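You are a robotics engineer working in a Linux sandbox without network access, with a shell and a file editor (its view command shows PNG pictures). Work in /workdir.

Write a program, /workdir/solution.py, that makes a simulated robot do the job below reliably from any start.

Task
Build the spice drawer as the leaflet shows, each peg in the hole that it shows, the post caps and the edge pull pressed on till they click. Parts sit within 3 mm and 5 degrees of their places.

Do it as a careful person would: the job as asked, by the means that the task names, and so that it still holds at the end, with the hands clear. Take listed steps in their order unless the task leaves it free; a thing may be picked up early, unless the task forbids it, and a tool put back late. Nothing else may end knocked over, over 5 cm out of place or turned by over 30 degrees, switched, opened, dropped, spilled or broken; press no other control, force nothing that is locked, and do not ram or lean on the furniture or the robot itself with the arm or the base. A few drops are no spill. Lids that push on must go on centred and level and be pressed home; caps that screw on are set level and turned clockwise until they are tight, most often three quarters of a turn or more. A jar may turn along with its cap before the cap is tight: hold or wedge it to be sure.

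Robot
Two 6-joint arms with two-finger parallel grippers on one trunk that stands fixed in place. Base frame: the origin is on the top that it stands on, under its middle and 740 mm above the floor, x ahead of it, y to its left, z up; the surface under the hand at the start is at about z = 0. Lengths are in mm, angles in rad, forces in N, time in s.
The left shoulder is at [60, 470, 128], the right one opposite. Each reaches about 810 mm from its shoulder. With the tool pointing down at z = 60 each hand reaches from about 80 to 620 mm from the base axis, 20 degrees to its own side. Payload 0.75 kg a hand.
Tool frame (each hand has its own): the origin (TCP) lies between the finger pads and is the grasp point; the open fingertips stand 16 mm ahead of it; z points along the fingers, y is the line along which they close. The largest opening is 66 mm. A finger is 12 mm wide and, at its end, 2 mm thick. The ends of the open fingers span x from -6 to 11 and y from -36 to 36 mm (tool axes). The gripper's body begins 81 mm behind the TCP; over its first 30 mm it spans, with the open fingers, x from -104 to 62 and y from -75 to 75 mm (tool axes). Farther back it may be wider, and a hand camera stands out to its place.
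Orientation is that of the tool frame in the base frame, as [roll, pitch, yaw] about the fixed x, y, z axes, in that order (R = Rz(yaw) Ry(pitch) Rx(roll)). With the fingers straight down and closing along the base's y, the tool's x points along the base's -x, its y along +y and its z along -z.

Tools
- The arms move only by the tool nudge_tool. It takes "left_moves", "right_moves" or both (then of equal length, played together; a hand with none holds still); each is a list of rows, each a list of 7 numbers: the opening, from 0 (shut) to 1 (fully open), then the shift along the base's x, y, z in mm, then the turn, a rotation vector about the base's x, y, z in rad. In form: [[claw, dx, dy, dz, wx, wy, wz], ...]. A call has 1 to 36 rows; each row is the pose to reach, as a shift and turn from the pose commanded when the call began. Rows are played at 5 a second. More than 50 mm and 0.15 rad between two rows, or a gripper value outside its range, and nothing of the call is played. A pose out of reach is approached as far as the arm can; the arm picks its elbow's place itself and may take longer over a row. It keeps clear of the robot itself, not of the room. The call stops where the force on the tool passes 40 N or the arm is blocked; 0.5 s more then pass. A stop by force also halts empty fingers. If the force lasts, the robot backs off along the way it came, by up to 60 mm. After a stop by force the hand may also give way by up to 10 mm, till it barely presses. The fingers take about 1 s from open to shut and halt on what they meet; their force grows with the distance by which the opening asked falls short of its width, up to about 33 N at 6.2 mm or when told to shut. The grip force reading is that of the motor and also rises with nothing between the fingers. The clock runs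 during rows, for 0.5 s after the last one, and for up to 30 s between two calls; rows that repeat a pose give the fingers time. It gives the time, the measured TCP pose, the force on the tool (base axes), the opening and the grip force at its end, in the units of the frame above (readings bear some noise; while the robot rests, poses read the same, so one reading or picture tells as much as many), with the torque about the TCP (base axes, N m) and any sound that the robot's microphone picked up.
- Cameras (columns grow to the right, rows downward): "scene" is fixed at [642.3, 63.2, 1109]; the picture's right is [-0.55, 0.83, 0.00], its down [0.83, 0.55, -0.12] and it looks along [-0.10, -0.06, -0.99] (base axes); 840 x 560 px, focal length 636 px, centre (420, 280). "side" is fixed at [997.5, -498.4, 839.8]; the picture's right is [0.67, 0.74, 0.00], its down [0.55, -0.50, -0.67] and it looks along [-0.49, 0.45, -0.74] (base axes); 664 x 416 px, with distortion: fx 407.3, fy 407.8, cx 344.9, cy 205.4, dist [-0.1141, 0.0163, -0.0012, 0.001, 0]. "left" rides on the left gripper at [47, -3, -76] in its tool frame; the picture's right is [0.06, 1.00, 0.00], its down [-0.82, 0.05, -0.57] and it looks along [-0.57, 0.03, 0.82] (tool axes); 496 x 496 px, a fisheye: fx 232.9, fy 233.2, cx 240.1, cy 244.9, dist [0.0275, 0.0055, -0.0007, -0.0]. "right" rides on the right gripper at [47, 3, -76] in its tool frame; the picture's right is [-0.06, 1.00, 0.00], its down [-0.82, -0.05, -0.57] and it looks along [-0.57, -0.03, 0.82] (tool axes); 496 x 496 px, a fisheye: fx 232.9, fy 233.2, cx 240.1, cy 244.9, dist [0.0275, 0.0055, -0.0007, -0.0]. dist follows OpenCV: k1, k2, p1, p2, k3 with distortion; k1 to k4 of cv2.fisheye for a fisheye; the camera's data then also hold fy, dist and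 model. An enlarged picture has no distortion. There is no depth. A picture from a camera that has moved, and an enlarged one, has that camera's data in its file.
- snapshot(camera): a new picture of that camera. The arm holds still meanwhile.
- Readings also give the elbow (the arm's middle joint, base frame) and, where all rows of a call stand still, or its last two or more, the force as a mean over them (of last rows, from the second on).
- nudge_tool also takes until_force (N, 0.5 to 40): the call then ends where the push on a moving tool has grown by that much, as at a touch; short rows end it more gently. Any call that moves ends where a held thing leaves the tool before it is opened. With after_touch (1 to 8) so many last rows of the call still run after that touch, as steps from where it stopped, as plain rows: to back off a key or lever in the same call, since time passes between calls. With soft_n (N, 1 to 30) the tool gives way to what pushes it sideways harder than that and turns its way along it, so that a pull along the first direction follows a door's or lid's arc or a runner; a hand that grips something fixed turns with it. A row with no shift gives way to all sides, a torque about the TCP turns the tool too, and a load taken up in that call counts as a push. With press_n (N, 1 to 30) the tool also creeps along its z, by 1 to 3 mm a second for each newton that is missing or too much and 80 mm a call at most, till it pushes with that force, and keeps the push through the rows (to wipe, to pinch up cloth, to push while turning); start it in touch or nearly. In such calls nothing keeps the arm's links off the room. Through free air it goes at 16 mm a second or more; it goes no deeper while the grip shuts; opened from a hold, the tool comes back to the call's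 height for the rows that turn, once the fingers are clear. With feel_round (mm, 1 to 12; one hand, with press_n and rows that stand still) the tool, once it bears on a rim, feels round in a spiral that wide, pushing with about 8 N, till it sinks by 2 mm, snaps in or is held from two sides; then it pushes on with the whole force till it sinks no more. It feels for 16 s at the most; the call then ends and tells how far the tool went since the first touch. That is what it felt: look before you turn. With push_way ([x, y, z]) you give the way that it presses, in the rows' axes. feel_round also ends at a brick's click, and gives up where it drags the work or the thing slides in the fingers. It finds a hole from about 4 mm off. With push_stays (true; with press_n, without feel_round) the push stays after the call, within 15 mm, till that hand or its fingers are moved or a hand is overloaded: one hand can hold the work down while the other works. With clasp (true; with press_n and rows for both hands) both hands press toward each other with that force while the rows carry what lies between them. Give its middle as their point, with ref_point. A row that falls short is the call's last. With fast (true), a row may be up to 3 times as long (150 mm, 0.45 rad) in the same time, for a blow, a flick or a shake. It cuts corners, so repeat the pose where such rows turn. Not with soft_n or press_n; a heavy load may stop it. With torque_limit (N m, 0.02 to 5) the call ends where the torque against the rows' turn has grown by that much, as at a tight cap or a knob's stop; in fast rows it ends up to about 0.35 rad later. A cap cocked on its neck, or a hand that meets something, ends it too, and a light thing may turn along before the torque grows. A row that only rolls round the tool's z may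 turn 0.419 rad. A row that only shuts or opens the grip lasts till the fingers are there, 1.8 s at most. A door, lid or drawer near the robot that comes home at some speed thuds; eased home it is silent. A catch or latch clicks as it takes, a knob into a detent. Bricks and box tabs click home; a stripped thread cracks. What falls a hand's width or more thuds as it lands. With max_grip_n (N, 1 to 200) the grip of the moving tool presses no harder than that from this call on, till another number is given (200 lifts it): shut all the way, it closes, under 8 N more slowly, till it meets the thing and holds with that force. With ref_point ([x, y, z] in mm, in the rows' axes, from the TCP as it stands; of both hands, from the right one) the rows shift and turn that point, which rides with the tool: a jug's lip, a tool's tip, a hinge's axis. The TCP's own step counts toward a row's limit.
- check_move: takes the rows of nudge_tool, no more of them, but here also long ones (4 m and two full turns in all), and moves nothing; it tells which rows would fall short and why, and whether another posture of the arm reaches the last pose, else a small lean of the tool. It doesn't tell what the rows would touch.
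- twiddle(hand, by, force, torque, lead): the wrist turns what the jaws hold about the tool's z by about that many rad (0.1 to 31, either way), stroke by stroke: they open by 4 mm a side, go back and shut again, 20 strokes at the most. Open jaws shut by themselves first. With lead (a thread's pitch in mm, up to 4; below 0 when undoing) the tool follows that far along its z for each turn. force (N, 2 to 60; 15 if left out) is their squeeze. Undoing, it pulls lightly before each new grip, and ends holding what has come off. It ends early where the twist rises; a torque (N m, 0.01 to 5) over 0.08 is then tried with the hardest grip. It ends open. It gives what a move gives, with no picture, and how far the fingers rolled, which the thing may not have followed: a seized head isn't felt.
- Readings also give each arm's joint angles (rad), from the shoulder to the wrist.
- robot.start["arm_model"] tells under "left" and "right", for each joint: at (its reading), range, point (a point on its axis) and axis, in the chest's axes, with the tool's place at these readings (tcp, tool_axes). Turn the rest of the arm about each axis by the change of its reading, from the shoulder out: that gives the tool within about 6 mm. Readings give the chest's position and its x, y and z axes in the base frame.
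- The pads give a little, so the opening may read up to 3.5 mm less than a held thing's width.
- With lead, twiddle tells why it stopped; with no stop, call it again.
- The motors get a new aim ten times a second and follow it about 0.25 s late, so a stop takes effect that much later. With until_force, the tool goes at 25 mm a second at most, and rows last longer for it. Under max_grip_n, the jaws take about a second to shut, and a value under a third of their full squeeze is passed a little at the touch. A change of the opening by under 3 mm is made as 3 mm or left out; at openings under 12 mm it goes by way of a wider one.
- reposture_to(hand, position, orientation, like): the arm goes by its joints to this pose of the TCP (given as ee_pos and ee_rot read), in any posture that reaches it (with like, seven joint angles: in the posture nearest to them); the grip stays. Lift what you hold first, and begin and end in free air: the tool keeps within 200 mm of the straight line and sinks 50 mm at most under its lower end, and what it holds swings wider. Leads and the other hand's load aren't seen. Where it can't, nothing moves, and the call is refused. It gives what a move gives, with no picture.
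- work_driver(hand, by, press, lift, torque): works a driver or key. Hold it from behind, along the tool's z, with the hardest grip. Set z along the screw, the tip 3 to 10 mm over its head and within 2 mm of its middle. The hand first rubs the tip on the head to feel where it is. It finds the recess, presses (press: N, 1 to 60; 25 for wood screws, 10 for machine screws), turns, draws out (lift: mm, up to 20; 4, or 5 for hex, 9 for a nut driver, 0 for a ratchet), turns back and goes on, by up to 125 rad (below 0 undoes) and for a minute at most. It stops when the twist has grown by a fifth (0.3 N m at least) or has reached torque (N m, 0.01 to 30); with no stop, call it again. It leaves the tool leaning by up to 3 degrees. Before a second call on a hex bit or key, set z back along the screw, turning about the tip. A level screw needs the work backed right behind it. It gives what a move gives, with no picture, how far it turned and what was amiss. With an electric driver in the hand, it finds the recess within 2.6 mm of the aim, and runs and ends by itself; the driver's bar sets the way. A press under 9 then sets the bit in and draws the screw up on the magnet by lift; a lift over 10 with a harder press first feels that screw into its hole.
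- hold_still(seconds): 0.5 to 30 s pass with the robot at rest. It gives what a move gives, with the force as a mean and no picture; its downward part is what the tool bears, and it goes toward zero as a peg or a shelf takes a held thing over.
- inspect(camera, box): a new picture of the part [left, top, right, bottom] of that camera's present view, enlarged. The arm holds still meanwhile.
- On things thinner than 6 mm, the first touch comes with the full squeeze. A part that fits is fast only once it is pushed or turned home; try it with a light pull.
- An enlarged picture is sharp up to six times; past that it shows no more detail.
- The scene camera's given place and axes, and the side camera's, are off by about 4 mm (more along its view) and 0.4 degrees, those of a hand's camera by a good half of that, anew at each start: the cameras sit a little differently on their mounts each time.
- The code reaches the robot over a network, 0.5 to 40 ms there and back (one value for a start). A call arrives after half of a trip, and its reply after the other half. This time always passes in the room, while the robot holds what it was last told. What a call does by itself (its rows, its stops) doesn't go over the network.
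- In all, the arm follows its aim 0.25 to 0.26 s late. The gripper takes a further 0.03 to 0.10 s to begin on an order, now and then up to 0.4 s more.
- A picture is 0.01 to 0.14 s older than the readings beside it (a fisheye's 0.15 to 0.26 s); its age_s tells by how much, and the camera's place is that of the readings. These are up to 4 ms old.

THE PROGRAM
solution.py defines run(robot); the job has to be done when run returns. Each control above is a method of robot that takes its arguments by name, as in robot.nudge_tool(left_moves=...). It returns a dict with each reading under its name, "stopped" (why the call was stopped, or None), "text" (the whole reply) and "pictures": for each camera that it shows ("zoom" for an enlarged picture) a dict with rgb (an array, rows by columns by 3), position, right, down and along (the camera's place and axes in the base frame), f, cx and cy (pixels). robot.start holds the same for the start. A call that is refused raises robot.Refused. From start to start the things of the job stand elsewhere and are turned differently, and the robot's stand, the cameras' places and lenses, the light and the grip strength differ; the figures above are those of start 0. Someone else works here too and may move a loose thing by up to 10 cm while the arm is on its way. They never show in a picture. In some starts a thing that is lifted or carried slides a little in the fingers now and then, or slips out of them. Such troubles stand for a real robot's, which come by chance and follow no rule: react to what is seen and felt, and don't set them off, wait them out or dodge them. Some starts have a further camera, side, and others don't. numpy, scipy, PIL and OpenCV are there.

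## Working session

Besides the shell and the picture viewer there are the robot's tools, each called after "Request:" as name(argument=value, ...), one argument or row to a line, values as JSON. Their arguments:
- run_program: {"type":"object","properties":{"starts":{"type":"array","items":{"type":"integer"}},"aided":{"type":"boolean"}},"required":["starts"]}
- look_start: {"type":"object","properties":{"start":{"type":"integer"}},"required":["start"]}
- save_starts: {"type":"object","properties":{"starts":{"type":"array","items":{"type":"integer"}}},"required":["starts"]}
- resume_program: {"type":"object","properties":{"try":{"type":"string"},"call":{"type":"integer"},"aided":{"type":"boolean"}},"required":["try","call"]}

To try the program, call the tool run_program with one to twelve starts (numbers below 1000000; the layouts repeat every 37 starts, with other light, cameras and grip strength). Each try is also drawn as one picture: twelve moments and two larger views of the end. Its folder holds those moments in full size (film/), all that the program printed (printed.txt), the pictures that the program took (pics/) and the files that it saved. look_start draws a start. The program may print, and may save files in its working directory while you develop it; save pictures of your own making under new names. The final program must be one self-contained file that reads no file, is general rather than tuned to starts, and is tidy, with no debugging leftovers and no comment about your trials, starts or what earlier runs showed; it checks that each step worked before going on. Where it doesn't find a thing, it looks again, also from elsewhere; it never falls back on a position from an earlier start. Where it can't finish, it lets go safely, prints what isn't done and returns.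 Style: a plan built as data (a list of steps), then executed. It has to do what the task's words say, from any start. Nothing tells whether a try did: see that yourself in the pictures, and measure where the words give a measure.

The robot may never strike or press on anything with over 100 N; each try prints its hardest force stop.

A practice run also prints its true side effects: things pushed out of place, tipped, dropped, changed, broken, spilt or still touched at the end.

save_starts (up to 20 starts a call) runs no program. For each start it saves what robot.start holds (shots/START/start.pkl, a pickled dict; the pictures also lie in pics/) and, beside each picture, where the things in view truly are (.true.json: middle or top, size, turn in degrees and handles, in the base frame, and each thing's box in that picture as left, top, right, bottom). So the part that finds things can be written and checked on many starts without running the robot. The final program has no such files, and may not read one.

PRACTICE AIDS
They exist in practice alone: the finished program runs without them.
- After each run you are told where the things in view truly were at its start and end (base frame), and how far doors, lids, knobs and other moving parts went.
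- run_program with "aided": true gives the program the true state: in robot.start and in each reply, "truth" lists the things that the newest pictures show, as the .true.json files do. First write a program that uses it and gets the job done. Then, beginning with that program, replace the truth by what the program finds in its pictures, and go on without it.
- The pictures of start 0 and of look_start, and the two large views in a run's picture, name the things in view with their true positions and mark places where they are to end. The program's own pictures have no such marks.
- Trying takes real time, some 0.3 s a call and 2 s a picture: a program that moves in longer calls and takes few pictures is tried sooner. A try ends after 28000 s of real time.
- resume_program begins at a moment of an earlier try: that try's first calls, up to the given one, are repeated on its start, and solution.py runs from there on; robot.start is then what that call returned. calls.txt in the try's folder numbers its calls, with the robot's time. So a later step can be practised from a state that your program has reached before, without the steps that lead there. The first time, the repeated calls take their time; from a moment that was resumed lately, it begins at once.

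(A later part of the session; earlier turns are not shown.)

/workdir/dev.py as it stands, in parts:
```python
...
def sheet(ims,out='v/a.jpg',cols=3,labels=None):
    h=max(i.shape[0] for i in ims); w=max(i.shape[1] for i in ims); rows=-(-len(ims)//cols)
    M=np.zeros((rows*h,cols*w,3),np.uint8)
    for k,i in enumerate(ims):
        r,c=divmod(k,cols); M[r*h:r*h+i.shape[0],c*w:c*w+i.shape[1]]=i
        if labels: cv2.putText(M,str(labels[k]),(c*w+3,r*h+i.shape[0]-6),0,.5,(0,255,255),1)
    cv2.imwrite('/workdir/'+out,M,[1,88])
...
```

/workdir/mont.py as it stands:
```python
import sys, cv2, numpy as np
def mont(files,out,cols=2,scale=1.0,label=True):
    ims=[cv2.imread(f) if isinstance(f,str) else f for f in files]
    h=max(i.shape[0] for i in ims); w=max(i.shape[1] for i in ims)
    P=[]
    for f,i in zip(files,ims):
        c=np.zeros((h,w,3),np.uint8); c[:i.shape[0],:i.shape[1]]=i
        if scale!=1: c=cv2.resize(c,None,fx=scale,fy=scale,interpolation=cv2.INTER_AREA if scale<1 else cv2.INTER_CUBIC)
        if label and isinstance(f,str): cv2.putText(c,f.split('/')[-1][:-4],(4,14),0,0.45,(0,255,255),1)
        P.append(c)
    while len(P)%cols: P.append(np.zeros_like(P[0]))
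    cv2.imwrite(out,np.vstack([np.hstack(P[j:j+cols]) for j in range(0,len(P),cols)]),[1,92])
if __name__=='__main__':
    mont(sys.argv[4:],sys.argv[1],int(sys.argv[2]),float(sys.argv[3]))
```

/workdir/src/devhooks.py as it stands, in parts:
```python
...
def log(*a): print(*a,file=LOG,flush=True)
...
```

```bash
cd /workdir; sed -n '/STEP 0/,$p' runs/035_start44/log.txt | cut -c1-250 | head -70
```

```text
STEP 0 the peg at (-66, 64) on the drawer bottom
  #29 fit scene 0.83/767 [525.1 -25.1  22.   -0.    0.    0.6]
  board [ 0.  0. -0. -0.  0.  0.] from home [-0.   0.1 -0.  -0.   0.   0. ]
 route 0.0 [482.9 253.4  19. ] [('l', array([-0. , -2.3, 31.5]), 'h90 p0.39 r0')]
  #30 hand left peg 0.70/226 [-0.3  0.8 -0.   0.4 -0.1  0. ] err[ 4.6 -2.9 -0.1] cam [ 0.2  0.3  0.4 -0.2 -0.  -0.1]
  #31 hand left peg 0.71/218 [ 0.   0.  -0.1 -0.1  0.   0. ] err[ 4.6 -2.9 -0.2] cam [-0.3 -0.  -0.5  0.   0.  -0. ]
  closed l 16.5 off [ 1.5 -1.1 -4.   0.6  0.3 -0.1] F 33.3
  #32 hand left peg 0.75/227 [ 0.9  0.3  1.  -1.   2.1 -0. ] err[ 4.  -3.4  1. ]
  #33 hand left drawer 0.93/357 peg 0.84/197 [ 0.2 -0.1 -0.2  0.1  0.4  0. ] err[ 4.7 -3.4  0.9] cam [ 0.1 -0.1 -0.   0.2  0.1 -0.3]
   look [-2.3 -0.5 58. ] tilt [-0.6  0.   0.6] F [-1.9  3.3  0. ] call 73
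  #34 hand left drawer 0.93/222 peg 0.84/199 [-0.  -0.   0.   0.1  0.1  0. ] err[ 5.3 -3.7  1.6] cam [ 0.4  0.9 -0.6  0.2  0.   0. ]
   look [ 0.  -0.2 26.7] tilt [-0.2  0.2  0.1] F [ 0.2 -0.7  1.6] call 76
   near [-0.1 -0.6 14.7] tilt [-0.4  0.1 -0. ] F [-0.4 -0.1  1.3] call 77
   rub [ 0.3 -0.4  9.9] tilt [-0.   0.1 -0. ] F [-0.2 -1.7  2.7] call 78
   rub [ 0.9 -2.7  9. ] tilt [-0.4 -0.1 -0.1] F [-1.7  1.  -1.3] call 79
   rub [ 1.2 -3.6  5.5] tilt [-0.6 -0.6  0.1] F [-3.1  3.5 -0.1] call 80
   home [ 1.  -2.1  1.3] tilt [ 0.5 -0.2  0.2] F [ 2.7 -3.8 10.6] call 81
  #35 hand left drawer 0.92/663 peg 0.18/208 [ 0.3 -0.   0.1 -0.   0.2 -0. ] err[-11.   39.2  13. ] cam [ 0.9 -0.9  1.8 -0.3 -0.2 -0.1]
  NOT SEATED? 0.18077261705382547 0.3215927900443183 0.22977124274488994
== checkpoint 01 call 87 robot time 140.8 real 151 cpu 33
STEP 1 the peg at (-22, 30) on the drawer bottom
  #36 fit scene 0.76/833 [524.3 -24.   22.   -0.    0.    0.6]
  board [-0.7  1.1 -0.  -0.   0.  -0.1] from home [-0.8  1.1 -0.  -0.   0.  -0. ]
 route 0.6 [484.  307.4  19. ] [('l', array([ 2.1,  2.1, 47.2]), 'h-135 p0.52 r0')]
  #37 hand left drawer 0.93/18 peg 0.75/190 [-0.4 -0.4 -0.1 -0.2  0.1 -0. ] err[ 4.7 -3.9 -0.2] cam [ 1.   1.  -0.4 -0.1  0.1 -0.4]
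  #38 hand left drawer 0.91/11 peg 0.75/195 [-0.3 -0.4 -0.1 -0.3  0.2 -0. ] err[ 4.5 -4.2 -0.3] cam [-0.2 -0.4 -0.  -0.   0.  -0. ]
  closed l 16.5 off [ 0.1 -0.2  0.2  0.1 -0.1 -0.1] F 32.8
  #39 hand left peg 0.75/238 [-0.1  0.1  0.2 -0.4  0.6 -0. ] err[ 5.2 -4.1  0.8]
  #40 hand left drawer 0.89/341 peg 0.09/238 peg 0.84/182 [-0.3 -0.   0.1  0.  -0.1  0. ] err[ 5.1 -3.8  0.1] cam [0.  0.3 0.5 0.3 0.2 0. ]
   look [-0.5 -1.1 58.2] tilt [-0.  -0.3 -0.3] F [-1.8  2.8 -0.7] call 104
  #41 hand left drawer 0.89/282 peg 0.10/381 peg 0.86/196 [-0.1  0.  -0.   0.  -0.1  0. ] err[ 4.4 -3.5  0.7] cam [ 0.4  0.1 -0.4 -0.  -0.1 -0. ]
TROUBLE things aren't where they were call 107
  #42 fit scene 0.76/833 [524.3 -24.   22.   -0.    0.    0.6]
  board [-0. -0. -0. -0.  0. -0.] from home [-0.8  1.1 -0.  -0.   0.  -0.1]
  #43 above back 0.88/263 [ 0.1 -0.1  0.  -0.   0.  -0. ] err[ 4.4 -3.9 -0. ] ribbed 0.86/253 [ 0. -0. -0.  0.  0. -0.] err[ 4.6 -4.  -0. ] plain 0.96/196 [-0.1 -0.  -0.  -0.  -0.   0. ] err[ 4.2 -4.  -0. ] long 0.92/217 [-0.1 -0.  -0.   0.  -0.  -0.
  #44 above cap 0.59/114 [-0.5  0.1  0.  -0.   0.   0.1] cap 0.62/116 [ 0.4  0.  -0.  -0.   0.   0.1] cap 0.64/116 [-0.2  0.   0.  -0.   0.   0. ] cap 0.64/115 [-0.1 -0.   0.  -0.   0.   0.1] post 0.90/109 [-0.4  0.1  0.  -0.1 -0.1  0.1] err[ 4.3 -3.
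  #45 above peg 0.62/154 [-0.1 -0.  -0.  -0.   0.  -0. ] err[ 3.4 -3.6 -0.7]
  #46 fit scene 0.77/833 [524.3 -24.   22.   -0.    0.    0.6]
  board [ 0. -0. -0. -0.  0.  0.] from home [-0.8  1.1 -0.  -0.   0.  -0. ]
 route 0.1 [284.6 494.4 275. ] [('l', array([ 1.8,  2. , 47.1]), 'h-134 p0.53 r0')]
  #47 hand left drawer 0.89/337 peg 0.11/255 peg 0.85/197 [-0.1  0.   0.   0.1 -0.1  0. ] err[ 4.3 -3.   0.1] cam [ 0.4 -0.6  0.1 -0.  -0.  -0. ]
   look [ 1.1 -0.4 57.2] tilt [-0.2  0.2  0.3] F [-2.8  3.7 -0.9] call 118
  #48 hand left drawer 0.89/284 peg 0.06/365 peg 0.86/209 [-0.1 -0.  -0.   0.  -0.1  0. ] err[ 5.  -3.1  0.9] cam [-0.   0.4 -0.   0.1  0.1  0. ]
TROUBLE things aren't where they were call 121
  #49 fit scene 0.76/833 [524.3 -24.   22.   -0.    0.    0.6]
  board [-0.  0. -0. -0.  0. -0.] from home [-0.8  1.1 -0.  -0.   0.  -0.1]
  #50 above back 0.87/262 [ 0. -0. -0. -0.  0.  0.] err[ 4.4 -3.9 -0. ] ribbed 0.85/252 [ 0. -0. -0. -0.  0. -0.] err[ 4.6 -4.1 -0. ] plain 0.96/197 [-0.1 -0.  -0.  -0.  -0.  -0. ] err[ 4.2 -4.  -0. ] long 0.91/213 [ 0.  0. -0.  0. -0.  0.] err[ 4.8 
  #51 above cap 0.59/114 [-0.   0.1  0.  -0.   0.   0.1] cap 0.63/116 [ 0.  -0.1 -0.  -0.   0.   0.1] cap 0.64/116 [-0. -0. -0. -0.  0.  0.] cap 0.66/115 [ 0.  -0.1 -0.  -0.   0.   0. ] post 0.90/109 [-0.   0.  -0.  -0.  -0.   0.1] err[ 4.3 -3.8  0.2
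  #52 above peg 0.60/154 [-0. -0. -0. -0.  0. -0.] err[ 3.4 -3.7 -0.7]
  #53 fit scene 0.77/833 [524.3 -24.   22.   -0.    0.    0.6]
  board [-0. -0. -0. -0.  0.  0.] from home [-0.8  1.1 -0.  -0.   0.  -0. ]
 route 0.1 [284.9 494.4 275.9] [('l', array([ 1.7,  1.9, 47. ]), 'h-134 p0.53 r0')]
  #54 hand left drawer 0.89/335 peg 0.12/262 peg 0.86/178 [-0.  -0.1  0.   0.2 -0.1  0. ] err[ 4.5 -3.7  0.7] cam [ 0.1 -0.6  0.2  0.1  0.1  0. ]
   look [ 1.6  0.4 57.8] tilt [-0.2 -0.2  0.1] F [-3.7  3.  -1.1] call 132
  #55 hand left drawer 0.88/288 peg 0.07/391 peg 0.86/196 [-0.1  0.   0.  -0.  -0.  -0. ] err[ 4.6 -3.6  0.6] cam [ 0.5  0.5 -0.4 -0.1 -0.  -0.1]
TROUBLE things aren't where they were call 135
  #56 fit scene 0.76/833 [524.3 -24.   22.   -0.    0.    0.6]
  board [-0. -0. -0. -0.  0. -0.] from home [-0.8  1.1 -0.  -0.   0.  -0. ]
  #57 above back 0.88/260 [ 0.  0. -0. -0.  0. -0.] err[ 4.4 -4.  -0. ] ribbed 0.84/251 [ 0. -0. -0. -0.  0.  0.] err[ 4.6 -4.1 -0. ] plain 0.96/197 [ 0.  0. -0. -0. -0.  0.] err[ 4.2 -4.  -0. ] long 0.91/212 [ 0.  0. -0.  0. -0.  0.] err[ 4.8 -4.2 -
  #58 above cap 0.59/114 [-0.   0.   0.  -0.   0.   0.1] cap 0.61/116 [-0.1  0.2  0.  -0.   0.   0. ] cap 0.68/116 [-0.   0.  -0.  -0.   0.   0.1] cap 0.66/115 [-0.   0.   0.  -0.   0.   0.1] post 0.88/109 [-0.  -0.  -0.  -0.   0.   0.1] err[ 4.2 -3.
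  #59 above peg 0.62/154 [ 0.  0. -0. -0.  0. -0.] err[ 3.4 -3.6 -0.7]
  #60 fit scene 0.76/833 [524.3 -24.   22.   -0.    0.    0.6]
  board [ 0.  0. -0. -0.  0.  0.] from home [-0.8  1.1 -0.  -0.   0.  -0. ]
 route 0.1 [284.7 494.6 275.4] [('l', array([ 1.7,  1.8, 47. ]), 'h-135 p0.53 r0')]
   miss l [ 1.9 -1.3  2.9] [  0.   5. -18.   3.   8.   2.]
  #61 hand left drawer 0.90/348 peg 0.11/213 peg 0.85/170 [-0.  -0.   0.1  0.   0.   0. ] err[ 4.2 -3.2  0.1] cam [ 0.3 -0.8  0.2 -0.1  0.1 -0. ]
   look [-1.  -2.3 59.2] tilt [-0.4  0.  -0. ] F [-1.7  1.8  0.2] call 146
  #62 hand left drawer 0.90/282 peg 0.08/365 peg 0.86/196 [-0.   0.  -0.1 -0.  -0.  -0. ] err[ 5.  -3.1  0.4] cam [ 0.3  0.6 -0.2  0.2 -0.  -0.1]
TROUBLE things aren't where they were call 149
  #63 fit scene 0.76/833 [524.3 -24.   22.   -0.    0.    0.6]
```

```bash
cd /workdir && cat > see.py <<'E'
import sys,cv2
from dev import sheet
run=sys.argv[1]; ns=[int(a) for a in sys.argv[2:]]
import glob
d=glob.glob('/workdir/runs/%s'%run)[0]
ims=[cv2.imread('%s/seen/%03d.jpg'%(d,n)) for n in ns]
sheet(ims,cols=1 if len(ims)<3 else 2,labels=ns)
im=cv2.imread('/workdir/v/a.jpg')
if im.shape[1]>1700: cv2.imwrite('/workdir/v/a.jpg',cv2.resize(im,None,fx=1700/im.shape[1],fy=1700/im.shape[1],interpolation=cv2.INTER_AREA))
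E
./py see.py 035_start44 34 35
```

```text
(no output)
```

View /workdir/v/a.jpg

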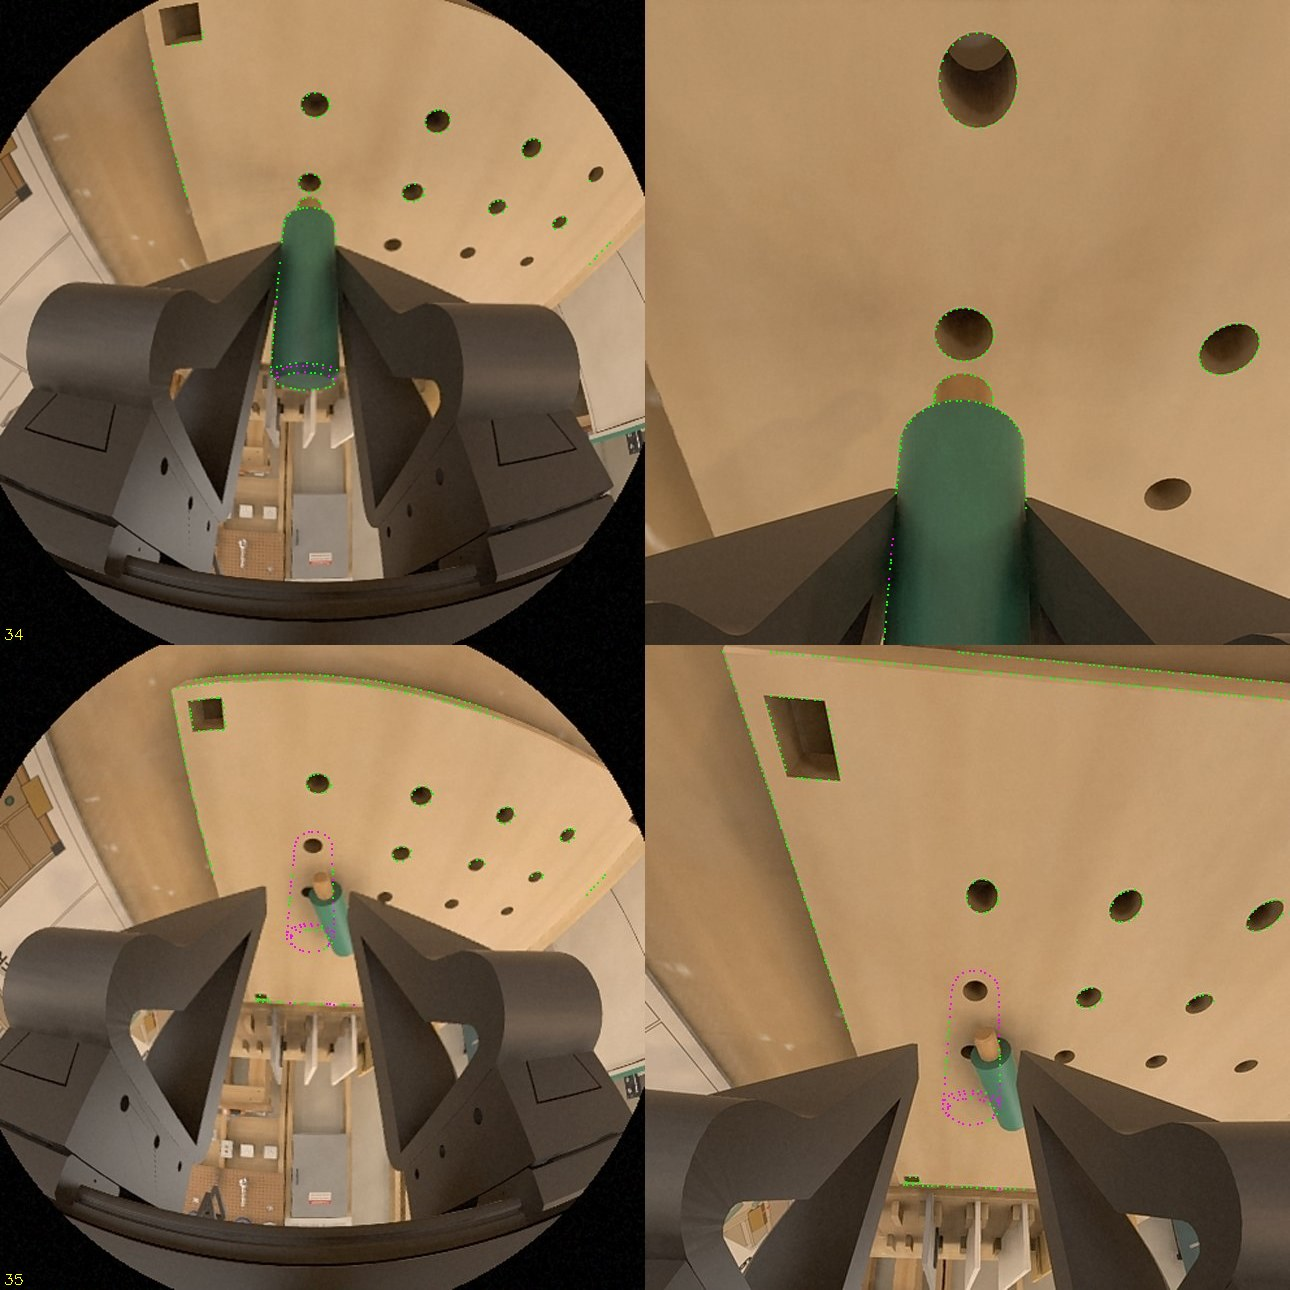

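```bash
cd /workdir && cat > lg.sh <<'E'
#!/bin/bash
# lg.sh RUN STEP : compact log of one step
sed -n "/^STEP $2 /,/^== checkpoint/p" /workdir/runs/$1/log.txt | grep -v "above\|fit scene\|  board \|   miss" | sed -E 's/ err\[[^]]*\]//g; s/ +/ /g; s/\[ /[/g; s/\. /  /g; s/ +/ /g' | cut -c1-${3:-170}
E
chmod +x lg.sh; for s in 46 47 48; do echo "#### $s"; grep -h "^STEP\|TROUBLE\|NOT SEAT\|  rub\|  home" runs/035_start$s/log.txt | sed -E 's/ +/ /g; s/ on the drawer bottom//' | sed '/STEP 8/,$d' | cut -c1-100; done
```

```text
#### 46
STEP 0 the peg at (-66, 64)
 rub [0.1 3.1 5.9] tilt [0.9 0.1 0.2] F [-0.8 1.9 0.8] call 69
 home [-0.3 3.6 0.5] tilt [ 0.3 0. -0.1] F [ 1.3 -2.7 11.6] call 70
STEP 1 the peg at (-22, 30)
 rub [-0.1 -0.6 9.8] tilt [-0.3 0. 0. ] F [-2.5 -2.9 1.1] call 98
 rub [-1.9 -2.6 7.8] tilt [-0.6 0.7 -0.2] F [ 2. 0.6 -0.6] call 99
 home [-1.9 -3. 1.2] tilt [ 0.1 0.1 -0. ] F [2. 2.6 9. ] call 100
STEP 2 the peg at (22, 98)
 rub [-0.2 0.7 11.2] tilt [0. 0.2 0.1] F [-0.3 -0.9 4. ] call 128
 rub [-0.5 0.6 8.7] tilt [ 0.2 -0.3 -0.1] F [ 4.3 -3.6 -2.4] call 129
 home [-0.4 1.4 -0.1] tilt [ 0.2 -0. -0.1] F [ 1.9 -1.3 10.2] call 130
STEP 3 the peg at (66, 30)
 rub [-1.2 0.1 11.7] tilt [-0.1 0.3 -0.4] F [0.1 1.3 4.8] call 175
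 rub [ 0.9 -2.1 11.9] tilt [-0.3 -0. -0.2] F [-2.2 -2.4 1.7] call 176
 rub [ 0. -3.8 4.9] tilt [-0.8 0.4 -0.2] F [3.1 1.7 0.6] call 177
 home [ 0.1 -5.6 0.1] tilt [-0.6 0.3 0.1] F [2.5 1.6 7.3] call 178
 NOT SEATED? 0.16536675786136282 0.2156963259219995 0.7220634028350593
STEP 4 the post at (108, -128)
 rub [ 1.4 0.4 16.3] tilt [-0.1 -0.4 0.2] F [ 0.2 -0.4 8.6] call 223
 rub [-2. -0.2 7.4] tilt [-0.4 0.8 -0.1] F [ 5. 1.6 -0.4] call 224
 home [-2.4 -0. 2.2] tilt [-0.4 0. 0.1] F [ 1.2 0.4 10.9] call 225
STEP 5 the post at (108, 128)
 rub [-0.8 -1.2 17.4] tilt [-0.7 -0.3 -0.3] F [ 2.1 -4.4 5.7] call 254
 rub [-0.8 2.4 10.7] tilt [ 0.4 -0.3 -0.1] F [-4.6 4.8 -0.7] call 255
 home [-1.1 2.4 3.3] tilt [-0.6 -0.1 -0.2] F [ 1.6 -1.6 10.7] call 256
TROUBLE the post didn't go home call 256
 rub [-0.9 -1.2 16. ] tilt [-0.2 0.5 0.1] F [0.5 0.5 2.1] call 272
 rub [ 0.3 1.4 10.5] tilt [ 0.4 -0.3 0.1] F [-3.5 5.4 -0.1] call 273
 home [-0.2 1.5 1.6] tilt [-0.4 -0.3 -0. ] F [0.3 0.7 9.3] call 274
STEP 6 the post at (-108, -128)
 rub [ 1.8 -0.6 10.1] tilt [-0.1 -0.2 -0.1] F [2.5 1. 0.7] call 319
 home [ 2.1 -1.3 0.3] tilt [-0.3 -0.2 0.3] F [-0.7 0.8 11.8] call 320
STEP 7 the post at (-108, 128)
 rub [ 0.5 -0.9 13.5] tilt [-0.1 -0.1 0. ] F [-0.3 0.9 8.4] call 349
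 rub [ 2.3 -1.3 13.7] tilt [-0.2 -0.1 -0.2] F [-3.3 1.6 1.1] call 350
 rub [ 0.9 -0.9 10.5] tilt [-0.2 -0.1 -0.2] F [-2.1 1.6 0. ] call 351
 home [ 1.2 -0.4 -0.2] tilt [ 0.1 -0.3 -0.1] F [ 3.8 -4.9 8.2] call 352
#### 47
STEP 0 the peg at (-66, 64)
 rub [ 0.1 -0.3 10. ] tilt [-0.3 0.1 -0.2] F [-0.7 0.9 1.1] call 70
 rub [ 0.1 -1.8 7.5] tilt [-0.6 -0.1 0.1] F [-1.3 0.7 -0.1] call 71
 home [ 0.4 -1.3 0.2] tilt [ 0.1 -0.4 0.3] F [ 1.9 -2. 11.2] call 72
STEP 1 the peg at (-22, 30)
 rub [-0.1 0.1 9.6] tilt [ 0. -0.2 -0.2] F [-1.6 2.4 1.1] call 100
 rub [1.8 2. 6.5] tilt [ 0.5 -0.5 -0.2] F [-2.4 1.7 -1.8] call 101
 home [2.8 2.6 0.8] tilt [ 0.1 -0.3 -0. ] F [ 3.7 -3.6 7.6] call 102
STEP 2 the peg at (22, 98)
 rub [0.2 0.2 8.4] tilt [ 0. 0.2 -0. ] F [ 1.7 -1.8 2.1] call 130
 home [-0.8 0.4 -0.4] tilt [ 0.2 0.4 -0.1] F [-0.7 0.4 9.9] call 131
STEP 3 the peg at (66, 30)
 rub [-0. 1. 11.6] tilt [-0.1 -0. 0.1] F [-2.6 1.6 4.2] call 159
 rub [0.2 0.2 9.2] tilt [ 0.2 -0.2 -0.1] F [ 6. -6.7 -2. ] call 160
 rub [ 1.9 1.7 12.4] tilt [ 0.2 -0.2 0. ] F [-1.8 1.8 -1. ] call 161
 rub [ 0. 0.9 12.3] tilt [ 0.2 -0.2 -0.1] F [-0.1 0.9 -0.2] call 162
 rub [ 0.3 1.4 12.4] tilt [ 0.2 -0.2 -0.1] F [-4.7 4.1 0. ] call 163
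 rub [ 0.1 1.7 11.7] tilt [ 0.5 -0.2 0.1] F [-4.9 4.6 -0.5] call 165
TROUBLE the peg didn't find its way in call 165
 rub [-0.1 0.1 10.1] tilt [-0.1 -0. -0. ] F [ 1.5 -2. 1.4] call 181
 rub [0.4 2.7 2.1] tilt [ 1.2 -0.2 -0.3] F [ 3.6 -2.8 -1.4] call 182
 home [1.2 5.4 1.1] tilt [ 0.6 -0.2 -0.1] F [ 2.3 -1.2 -0.4] call 183
STEP 4 the post at (108, -128)
 rub [-1.3 -0.3 10.2] tilt [-0.1 0.3 -0. ] F [1.7 1. 1.4] call 228
 home [-0.9 -0.3 3.2] tilt [-0.3 -0.4 -0.1] F [-2.9 -0.6 11.5] call 229
TROUBLE the post didn't go home call 229
 rub [ 2.1 0.8 17.6] tilt [ 0.2 -0.7 0.2] F [-0.1 2. 7.1] call 245
 rub [ 0.6 -0.4 17.4] tilt [-0. -0.5 -0. ] F [2.5 1.8 5. ] call 246
 rub [-2.4 -0.3 6.9] tilt [-0.3 0.4 -0.3] F [ 4.8 3.9 -1.9] call 247
 home [-0.5 0.3 3.4] tilt [-0. -0.7 0.1] F [ 0.7 0.2 10.5] call 248
TROUBLE the post didn't go home call 248
 rub [ 2.2 0.3 17. ] tilt [ 0.2 -0.6 0.1] F [2.4 0.9 7.4] call 264
 rub [-1.6 -0.4 8.7] tilt [-0.1 0.3 -0.1] F [1.5 2. 0.3] call 265
 home [-0.7 -0.3 3.1] tilt [-0.1 -0.4 0. ] F [-0.6 0. 9.9] call 266
TROUBLE the post didn't go home call 266
 rub [ 0.3 -0.1 17.3] tilt [-0.1 -0.6 -0.1] F [ 0.4 -0.4 5.3] call 282
 rub [ 0.7 0.5 17.3] tilt [ 0. -0.3 -0.1] F [3.2 2.1 2.5] call 283
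 rub [-2.8 -0.3 8.4] tilt [-0.2 0.6 -0.2] F [ 4.1 2.9 -1.1] call 284
 home [-2.6 -0.7 3.2] tilt [-0.1 -0.2 -0. ] F [-0.6 -0.9 9.2] call 285
TROUBLE the post didn't go home call 285
 rub [ 1.7 0.3 17. ] tilt [ 0.1 -0.4 0.1] F [ 1. -0.2 6.8] call 301
 rub [-2.2 0.2 7.5] tilt [-0.2 0.8 -0. ] F [ 3.9 2. -0.8] call 302
 home [-1. -0.3 3.1] tilt [-0.1 -0.5 -0.1] F [-1. -0.1 9.2] call 303
TROUBLE the post didn't go home call 303
 rub [ 1.8 -0.1 16.9] tilt [ 0.1 -0.5 -0.1] F [-1.4 -0.8 6.4] call 319
 rub [-1.8 -0.5 7.9] tilt [-0.3 0.4 -0.2] F [ 3.6 2.6 -1.6] call 320
 home [-1.1 0.1 2.8] tilt [-0. -0.2 -0. ] F [-0.6 -0.8 11.1] call 321
STEP 5 the post at (108, 128)
 rub [-0.3 1.1 11.3] tilt [ 0.1 -0.1 -0.1] F [ 2.1 -1. 0.3] call 350
 rub [-0.3 1.7 9.4] tilt [ 0.3 -0.1 -0. ] F [-1.9 1.9 -2. ] call 351
 home [0.3 2.2 2.5] tilt [-0.1 -0.4 -0.1] F [-0.9 0.2 10.6] call 352
STEP 6 the post at (-108, -128)
 rub [ 0.1 -0.2 10.8] tilt [ 0.1 0.2 -0.1] F [-0.3 -0.2 1.4] call 382
 home [-0.1 -0.6 0.6] tilt [-0. -0.1 0.2] F [0.6 1.1 7.4] call 383
STEP 7 the post at (-108, 128)
 rub [-0.7 -0.5 9.9] tilt [-0.2 -0.1 -0.1] F [ 2.6 -1.4 1.3] call 413
 home [-0.6 -0.3 -0.7] tilt [-0.1 -0.1 -0.1] F [ 0.5 -2.7 10.4] call 414
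#### 48
STEP 0 the peg at (-66, 64)
 rub [-0.4 0.4 9.6] tilt [-0. 0.1 0. ] F [ 0.9 -1.7 2.2] call 72
 rub [0.3 2.3 5. ] tilt [ 0.7 -0.1 0. ] F [ 2.2 -3.2 -2.8] call 73
 home [0.3 2.6 1.2] tilt [-0.1 -0.2 -0. ] F [ 3.6 -4.4 5.2] call 74
 NOT SEATED? 0.19454565342774943 0.7464946262896304 0.706751665647195
STEP 1 the peg at (-22, 30)
 rub [-0.2 -0. 11. ] tilt [-0.2 0.3 0.2] F [ 2.4 -1.9 5.1] call 102
 rub [-0.5 0.8 5.6] tilt [0.5 0.2 0.1] F [ 5.4 -5.1 -1.7] call 103
 home [-0.4 0.6 0. ] tilt [-0. 0. 0.1] F [0.8 0.3 7.4] call 104
STEP 2 the peg at (22, 98)
 rub [ 0.1 -0.9 11.4] tilt [-0. -0.2 -0.1] F [-0.7 1.7 4.5] call 132
 rub [ 0.1 -0.2 8.2] tilt [-0. 0.3 -0.2] F [ 2.4 -3.6 -0.5] call 133
 home [ 0.3 -0.4 0.1] tilt [-0.3 -0.2 0.1] F [-1.2 0.6 8.3] call 134
STEP 3 the peg at (66, 30)
 rub [ 0.8 0.3 11.9] tilt [ 0. -0.2 -0. ] F [2.4 0.8 3.9] call 162
 rub [ 1.2 -0.3 11.6] tilt [0.3 0. 0.1] F [6.7 5.4 0.3] call 163
 rub [-1.4 0.1 7.3] tilt [ 0.5 0.6 -0. ] F [ 4.9 3.3 -1. ] call 164
 home [-1.1 0.2 4. ] tilt [ 0.1 -0.3 -0. ] F [-1.2 -0.4 9.8] call 165
TROUBLE the peg didn't go home call 165
 rub [-0.7 -0.7 10. ] tilt [-0.1 0.2 0. ] F [2.1 1.4 2.2] call 181
 rub [-1.8 -0.5 5.1] tilt [ 0.3 0.5 -0.1] F [ 5.9 4.8 -0.9] call 182
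 home [-1. -0.6 2.6] tilt [ 0. -0.3 -0. ] F [0.4 1.3 8.6] call 183
STEP 4 the post at (108, -128)
 rub [-0.5 0.7 10. ] tilt [ 0. -0. -0.] F [1.5 1.8 1.8] call 228
 home [-0.5 1.7 -0.3] tilt [ 0.7 0.2 -0. ] F [ 1.2 -0.6 10.3] call 229
STEP 5 the post at (108, 128)
 rub [ 0.5 -0.1 13.2] tilt [0.1 0.1 0.1] F [-4.3 3.6 0.9] call 257
 rub [ 0.4 0.1 10.2] tilt [ 0.1 -0.1 -0. ] F [ 1.5 -0.4 -0.9] call 258
 home [0.1 0.1 0.4] tilt [-0.4 -0.3 -0.1] F [ 0.5 -0.3 9.5] call 259
STEP 6 the post at (-108, -128)
 rub [ 0.2 0.2 12.9] tilt [0.1 0. 0.2] F [ 1.5 -0.5 6.3] call 304
 rub [ 1.8 -1.5 9.4] tilt [-0.2 -0.3 -0.1] F [-0.9 0.2 -0.1] call 305
 home [ 2. -0.8 -0.3] tilt [ 0.1 -0.2 0. ] F [ 0.5 1. 10.2] call 306
STEP 7 the post at (-108, 128)
 rub [-0.1 -0.6 10.5] tilt [-0.3 -0.1 0. ] F [ 1. -2.9 1.7] call 336
 home [-0.3 -0.5 0.3] tilt [-0.1 0.1 -0. ] F [ 0.6 -2.8 12.3] call 337
```

```bash
cd /workdir && ./lg.sh 035_start48 0; ./lg.sh 035_start46 3 | tail -14; ./lg.sh 035_start47 3 | tail -32
```

```text
STEP 0 the peg at (-66, 64) on the drawer bottom
 route 0.2 [475.7 205.1 19 ] [('l', array([0.4, 1.5, 39.8]), 'h-105 p0.26 r0')]
 #27 hand left drawer 0.83/230 peg 0.68/216 [0.2 -0.1 -0 -0.5 0.2 -0 ] cam [0.8 -1.7 -1.7 -0.2 0.3 0.2]
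 #28 hand left drawer 0.86/249 peg 0.69/229 [0.2 -0.2 -0.1 -0 0.1 0 ] cam [0.6 0.2 -0.4 0.1 -0.1 -0 ]
 closed l 16.7 off [0.8 0.3 -0.7 -0 -0.3 -0.2] F 32.4
 #29 hand left peg 0.69/290 [-0.3 0 1.2 0.1 0.3 0 ]
 #30 hand left drawer 0.92/415 peg 0.67/347 [-0.1 -0 0 -0.1 0.1 0 ] cam [-0.8 -2.2 0.6 -0.1 0.2 0.1]
 look [-1.8 1.3 55.5] tilt [-0.2 -0 -0 ] F [4.5 -5.1 -0.1] call 67
 #31 hand left drawer 0.93/326 peg 0.76/254 [-0.1 0 0.1 0 -0 -0 ] cam [0 -0.3 0.1 -0.1 0 0.1]
 look [-0.3 -0.3 26 ] tilt [-0.1 0 -0.1] F [-0.6 -1.1 1.4] call 70
 near [0.7 0.6 14.8] tilt [0.1 -0.2 -0.2] F [-0.9 0.2 0.9] call 71
 rub [-0.4 0.4 9.6] tilt [-0 0.1 0 ] F [0.9 -1.7 2.2] call 72
 rub [0.3 2.3 5 ] tilt [0.7 -0.1 0 ] F [2.2 -3.2 -2.8] call 73
 home [0.3 2.6 1.2] tilt [-0.1 -0.2 -0 ] F [3.6 -4.4 5.2] call 74
 #32 hand left drawer 0.91/517 peg 0.19/201 [0 -0.3 0.7 -0.7 -0.1 0 ] cam [2.1 -0.1 0.1 -0.1 -0.1 0.2]
 NOT SEATED? 0.19454565342774943 0.7464946262896304 0.706751665647195
== checkpoint 01 call 80 robot time 119.0 real 126 cpu 21
 #50 hand right peg 0.75/238 [0.6 -0.3 -0 -0.5 0.7 0.1]
 closed r 16.3 off [-0.8 -0.3 -1.2 0.2 0.2 0 ] F 32.9
 #51 hand right drawer 0.84/358 peg 0.85/204 [0.9 -0.4 -0.7 -0 0.4 0 ] cam [-1.7 0.3 1.1 0.2 0.1 0.3]
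 look [3.2 -0 55.8] tilt [-0.6 0.3 0.1] F [-4 -4 0.] call 170
 #52 hand right drawer 0.78/363 peg 0.87/202 [0.4 -0 -0.2 -0 0.3 0 ] cam [0.2 -0.6 0.2 -0.1 -0.1 -0.1]
 look [0.9 0.6 24.1] tilt [-0.4 -0.2 -0 ] F [0.2 0.3 1.2] call 173
 near [-0.8 0.5 14 ] tilt [0 -0 0.2] F [0.9 1.1 0.2] call 174
 rub [-1.2 0.1 11.7] tilt [-0.1 0.3 -0.4] F [0.1 1.3 4.8] call 175
 rub [0.9 -2.1 11.9] tilt [-0.3 -0 -0.2] F [-2.2 -2.4 1.7] call 176
 rub [0 -3.8 4.9] tilt [-0.8 0.4 -0.2] F [3.1 1.7 0.6] call 177
 home [0.1 -5.6 0.1] tilt [-0.6 0.3 0.1] F [2.5 1.6 7.3] call 178
 #53 hand right drawer 0.76/314 peg 0.17/183 [-0.2 -0.1 0 0.2 -0.7 0 ] cam [-0.3 1 -0.2 0.3 -0 0.1]
 NOT SEATED? 0.16536675786136282 0.2156963259219995 0.7220634028350593
== checkpoint 04 call 184 robot time 276.5 real 294 cpu 34
STEP 3 the peg at (66, 30) on the drawer bottom
 route 2.8 [336 344.1 11.2] [('l', array([1.1, 4.1, 46.2]), 'h-105 p0.79 r0')]
 #45 hand left peg 0.80/257 [0.3 -0.4 -0 -0.4 -0 0 ] cam [1.1 -0.4 -1.7 0 -0.1 0.2]
 #46 hand left peg 0.80/281 [0.1 -0.2 0.1 -0.1 0.2 0 ] cam [0.5 -0.7 -0.1 -0.3 -0 -0.2]
 closed l 16.5 off [-0.5 -0.7 -1.8 0 0.3 0 ] F 31.5
 #47 hand left peg 0.84/275 [-0.3 -0.1 0.5 -0.6 -0.3 0 ]
 #48 hand left drawer 0.91/306 peg 0.91/181 [0 0.1 -0.1 -0.1 -0.1 -0 ] cam [0 -1.1 -0.9 0.2 0.1 0.2]
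 look [-0.3 0.8 58.1] tilt [-0.3 -0.1 -0.1] F [-5.2 4.5 -0.6] call 154
 #49 hand left drawer 0.90/257 peg 0.92/191 [-0.1 0 0 -0 -0.1 -0 ] cam [-0.1 0.4 0.5 -0.4 -0.1 -0.1]
 look [-2.6 -1 28 ] tilt [-0.5 0.5 -0.2] F [0.3 -0.3 1.4] call 157
 near [-0.3 -0.2 16.3] tilt [-0.2 0.1 -0 ] F [0.1 -0.3 0.9] call 158
 rub [-0 1 11.6] tilt [-0.1 -0 0.1] F [-2.6 1.6 4.2] call 159
 rub [0.2 0.2 9.2] tilt [0.2 -0.2 -0.1] F [6 -6.7 -2 ] call 160
 rub [1.9 1.7 12.4] tilt [0.2 -0.2 0 ] F [-1.8 1.8 -1 ] call 161
 rub [0 0.9 12.3] tilt [0.2 -0.2 -0.1] F [-0.1 0.9 -0.2] call 162
 rub [0.3 1.4 12.4] tilt [0.2 -0.2 -0.1] F [-4.7 4.1 0 ] call 163
 rub [0.1 1.7 11.7] tilt [0.5 -0.2 0.1] F [-4.9 4.6 -0.5] call 165
TROUBLE the peg didn't find its way in call 165
 route 3.0 [283.2 506.6 283.3] [('l', array([0.7, 2.9, 44.3]), 'h-104 p0.78 r0')]
 #54 hand left drawer 0.91/307 peg 0.83/162 [1 0 0.1 0.2 -6.2 0 ] cam [-0.1 -0 -0.3 0 -0 0 ]
 look [-1.8 -4.7 58.1] tilt [-6.3 1.3 -0 ] F [-3.4 3.2 -0.6] call 176
 #55 hand left drawer 0.88/260 peg 0.88/197 [-0.8 -0.1 0.1 0.2 -1.1 0 ] cam [-0 -1.2 -0.2 -0.2 0 -0 ]
 look [-0.3 -0.7 24.7] tilt [-1.2 0.3 -0 ] F [-5.6 5.1 -0.8] call 179
 near [-0.6 0.3 14.7] tilt [-0.1 0 0.1] F [-4.5 5.5 -0.7] call 180
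 rub [-0.1 0.1 10.1] tilt [-0.1 -0 -0 ] F [1.5 -2 1.4] call 181
 rub [0.4 2.7 2.1] tilt [1.2 -0.2 -0.3] F [3.6 -2.8 -1.4] call 182
 home [1.2 5.4 1.1] tilt [0.6 -0.2 -0.1] F [2.3 -1.2 -0.4] call 183
 #56 hand left drawer 0.89/265 peg 0.78/169 [-0.3 -1 -0.9 0.3 -0.1 -0 ] cam [0.7 1.5 2 0 -0.5 0.2]
== checkpoint 04 call 189 robot time 310.2 real 335 cpu 35
```

```bash
cd /workdir && ./py - <<'E'
import cv2
from dev import sheet
ims=[cv2.imread(f'runs/035_start{s}/seen/{n:03d}.jpg')[:,645:] for s,n in ((48,31),(48,32),(46,52),(46,53),(47,55),(47,56))]
sheet([cv2.resize(i,None,fx=.8,fy=.8) for i in ims],cols=3,labels=['48 before','48 after','46 before','46 after','47 before','47 after'])
E
```

```text
(no output)
```

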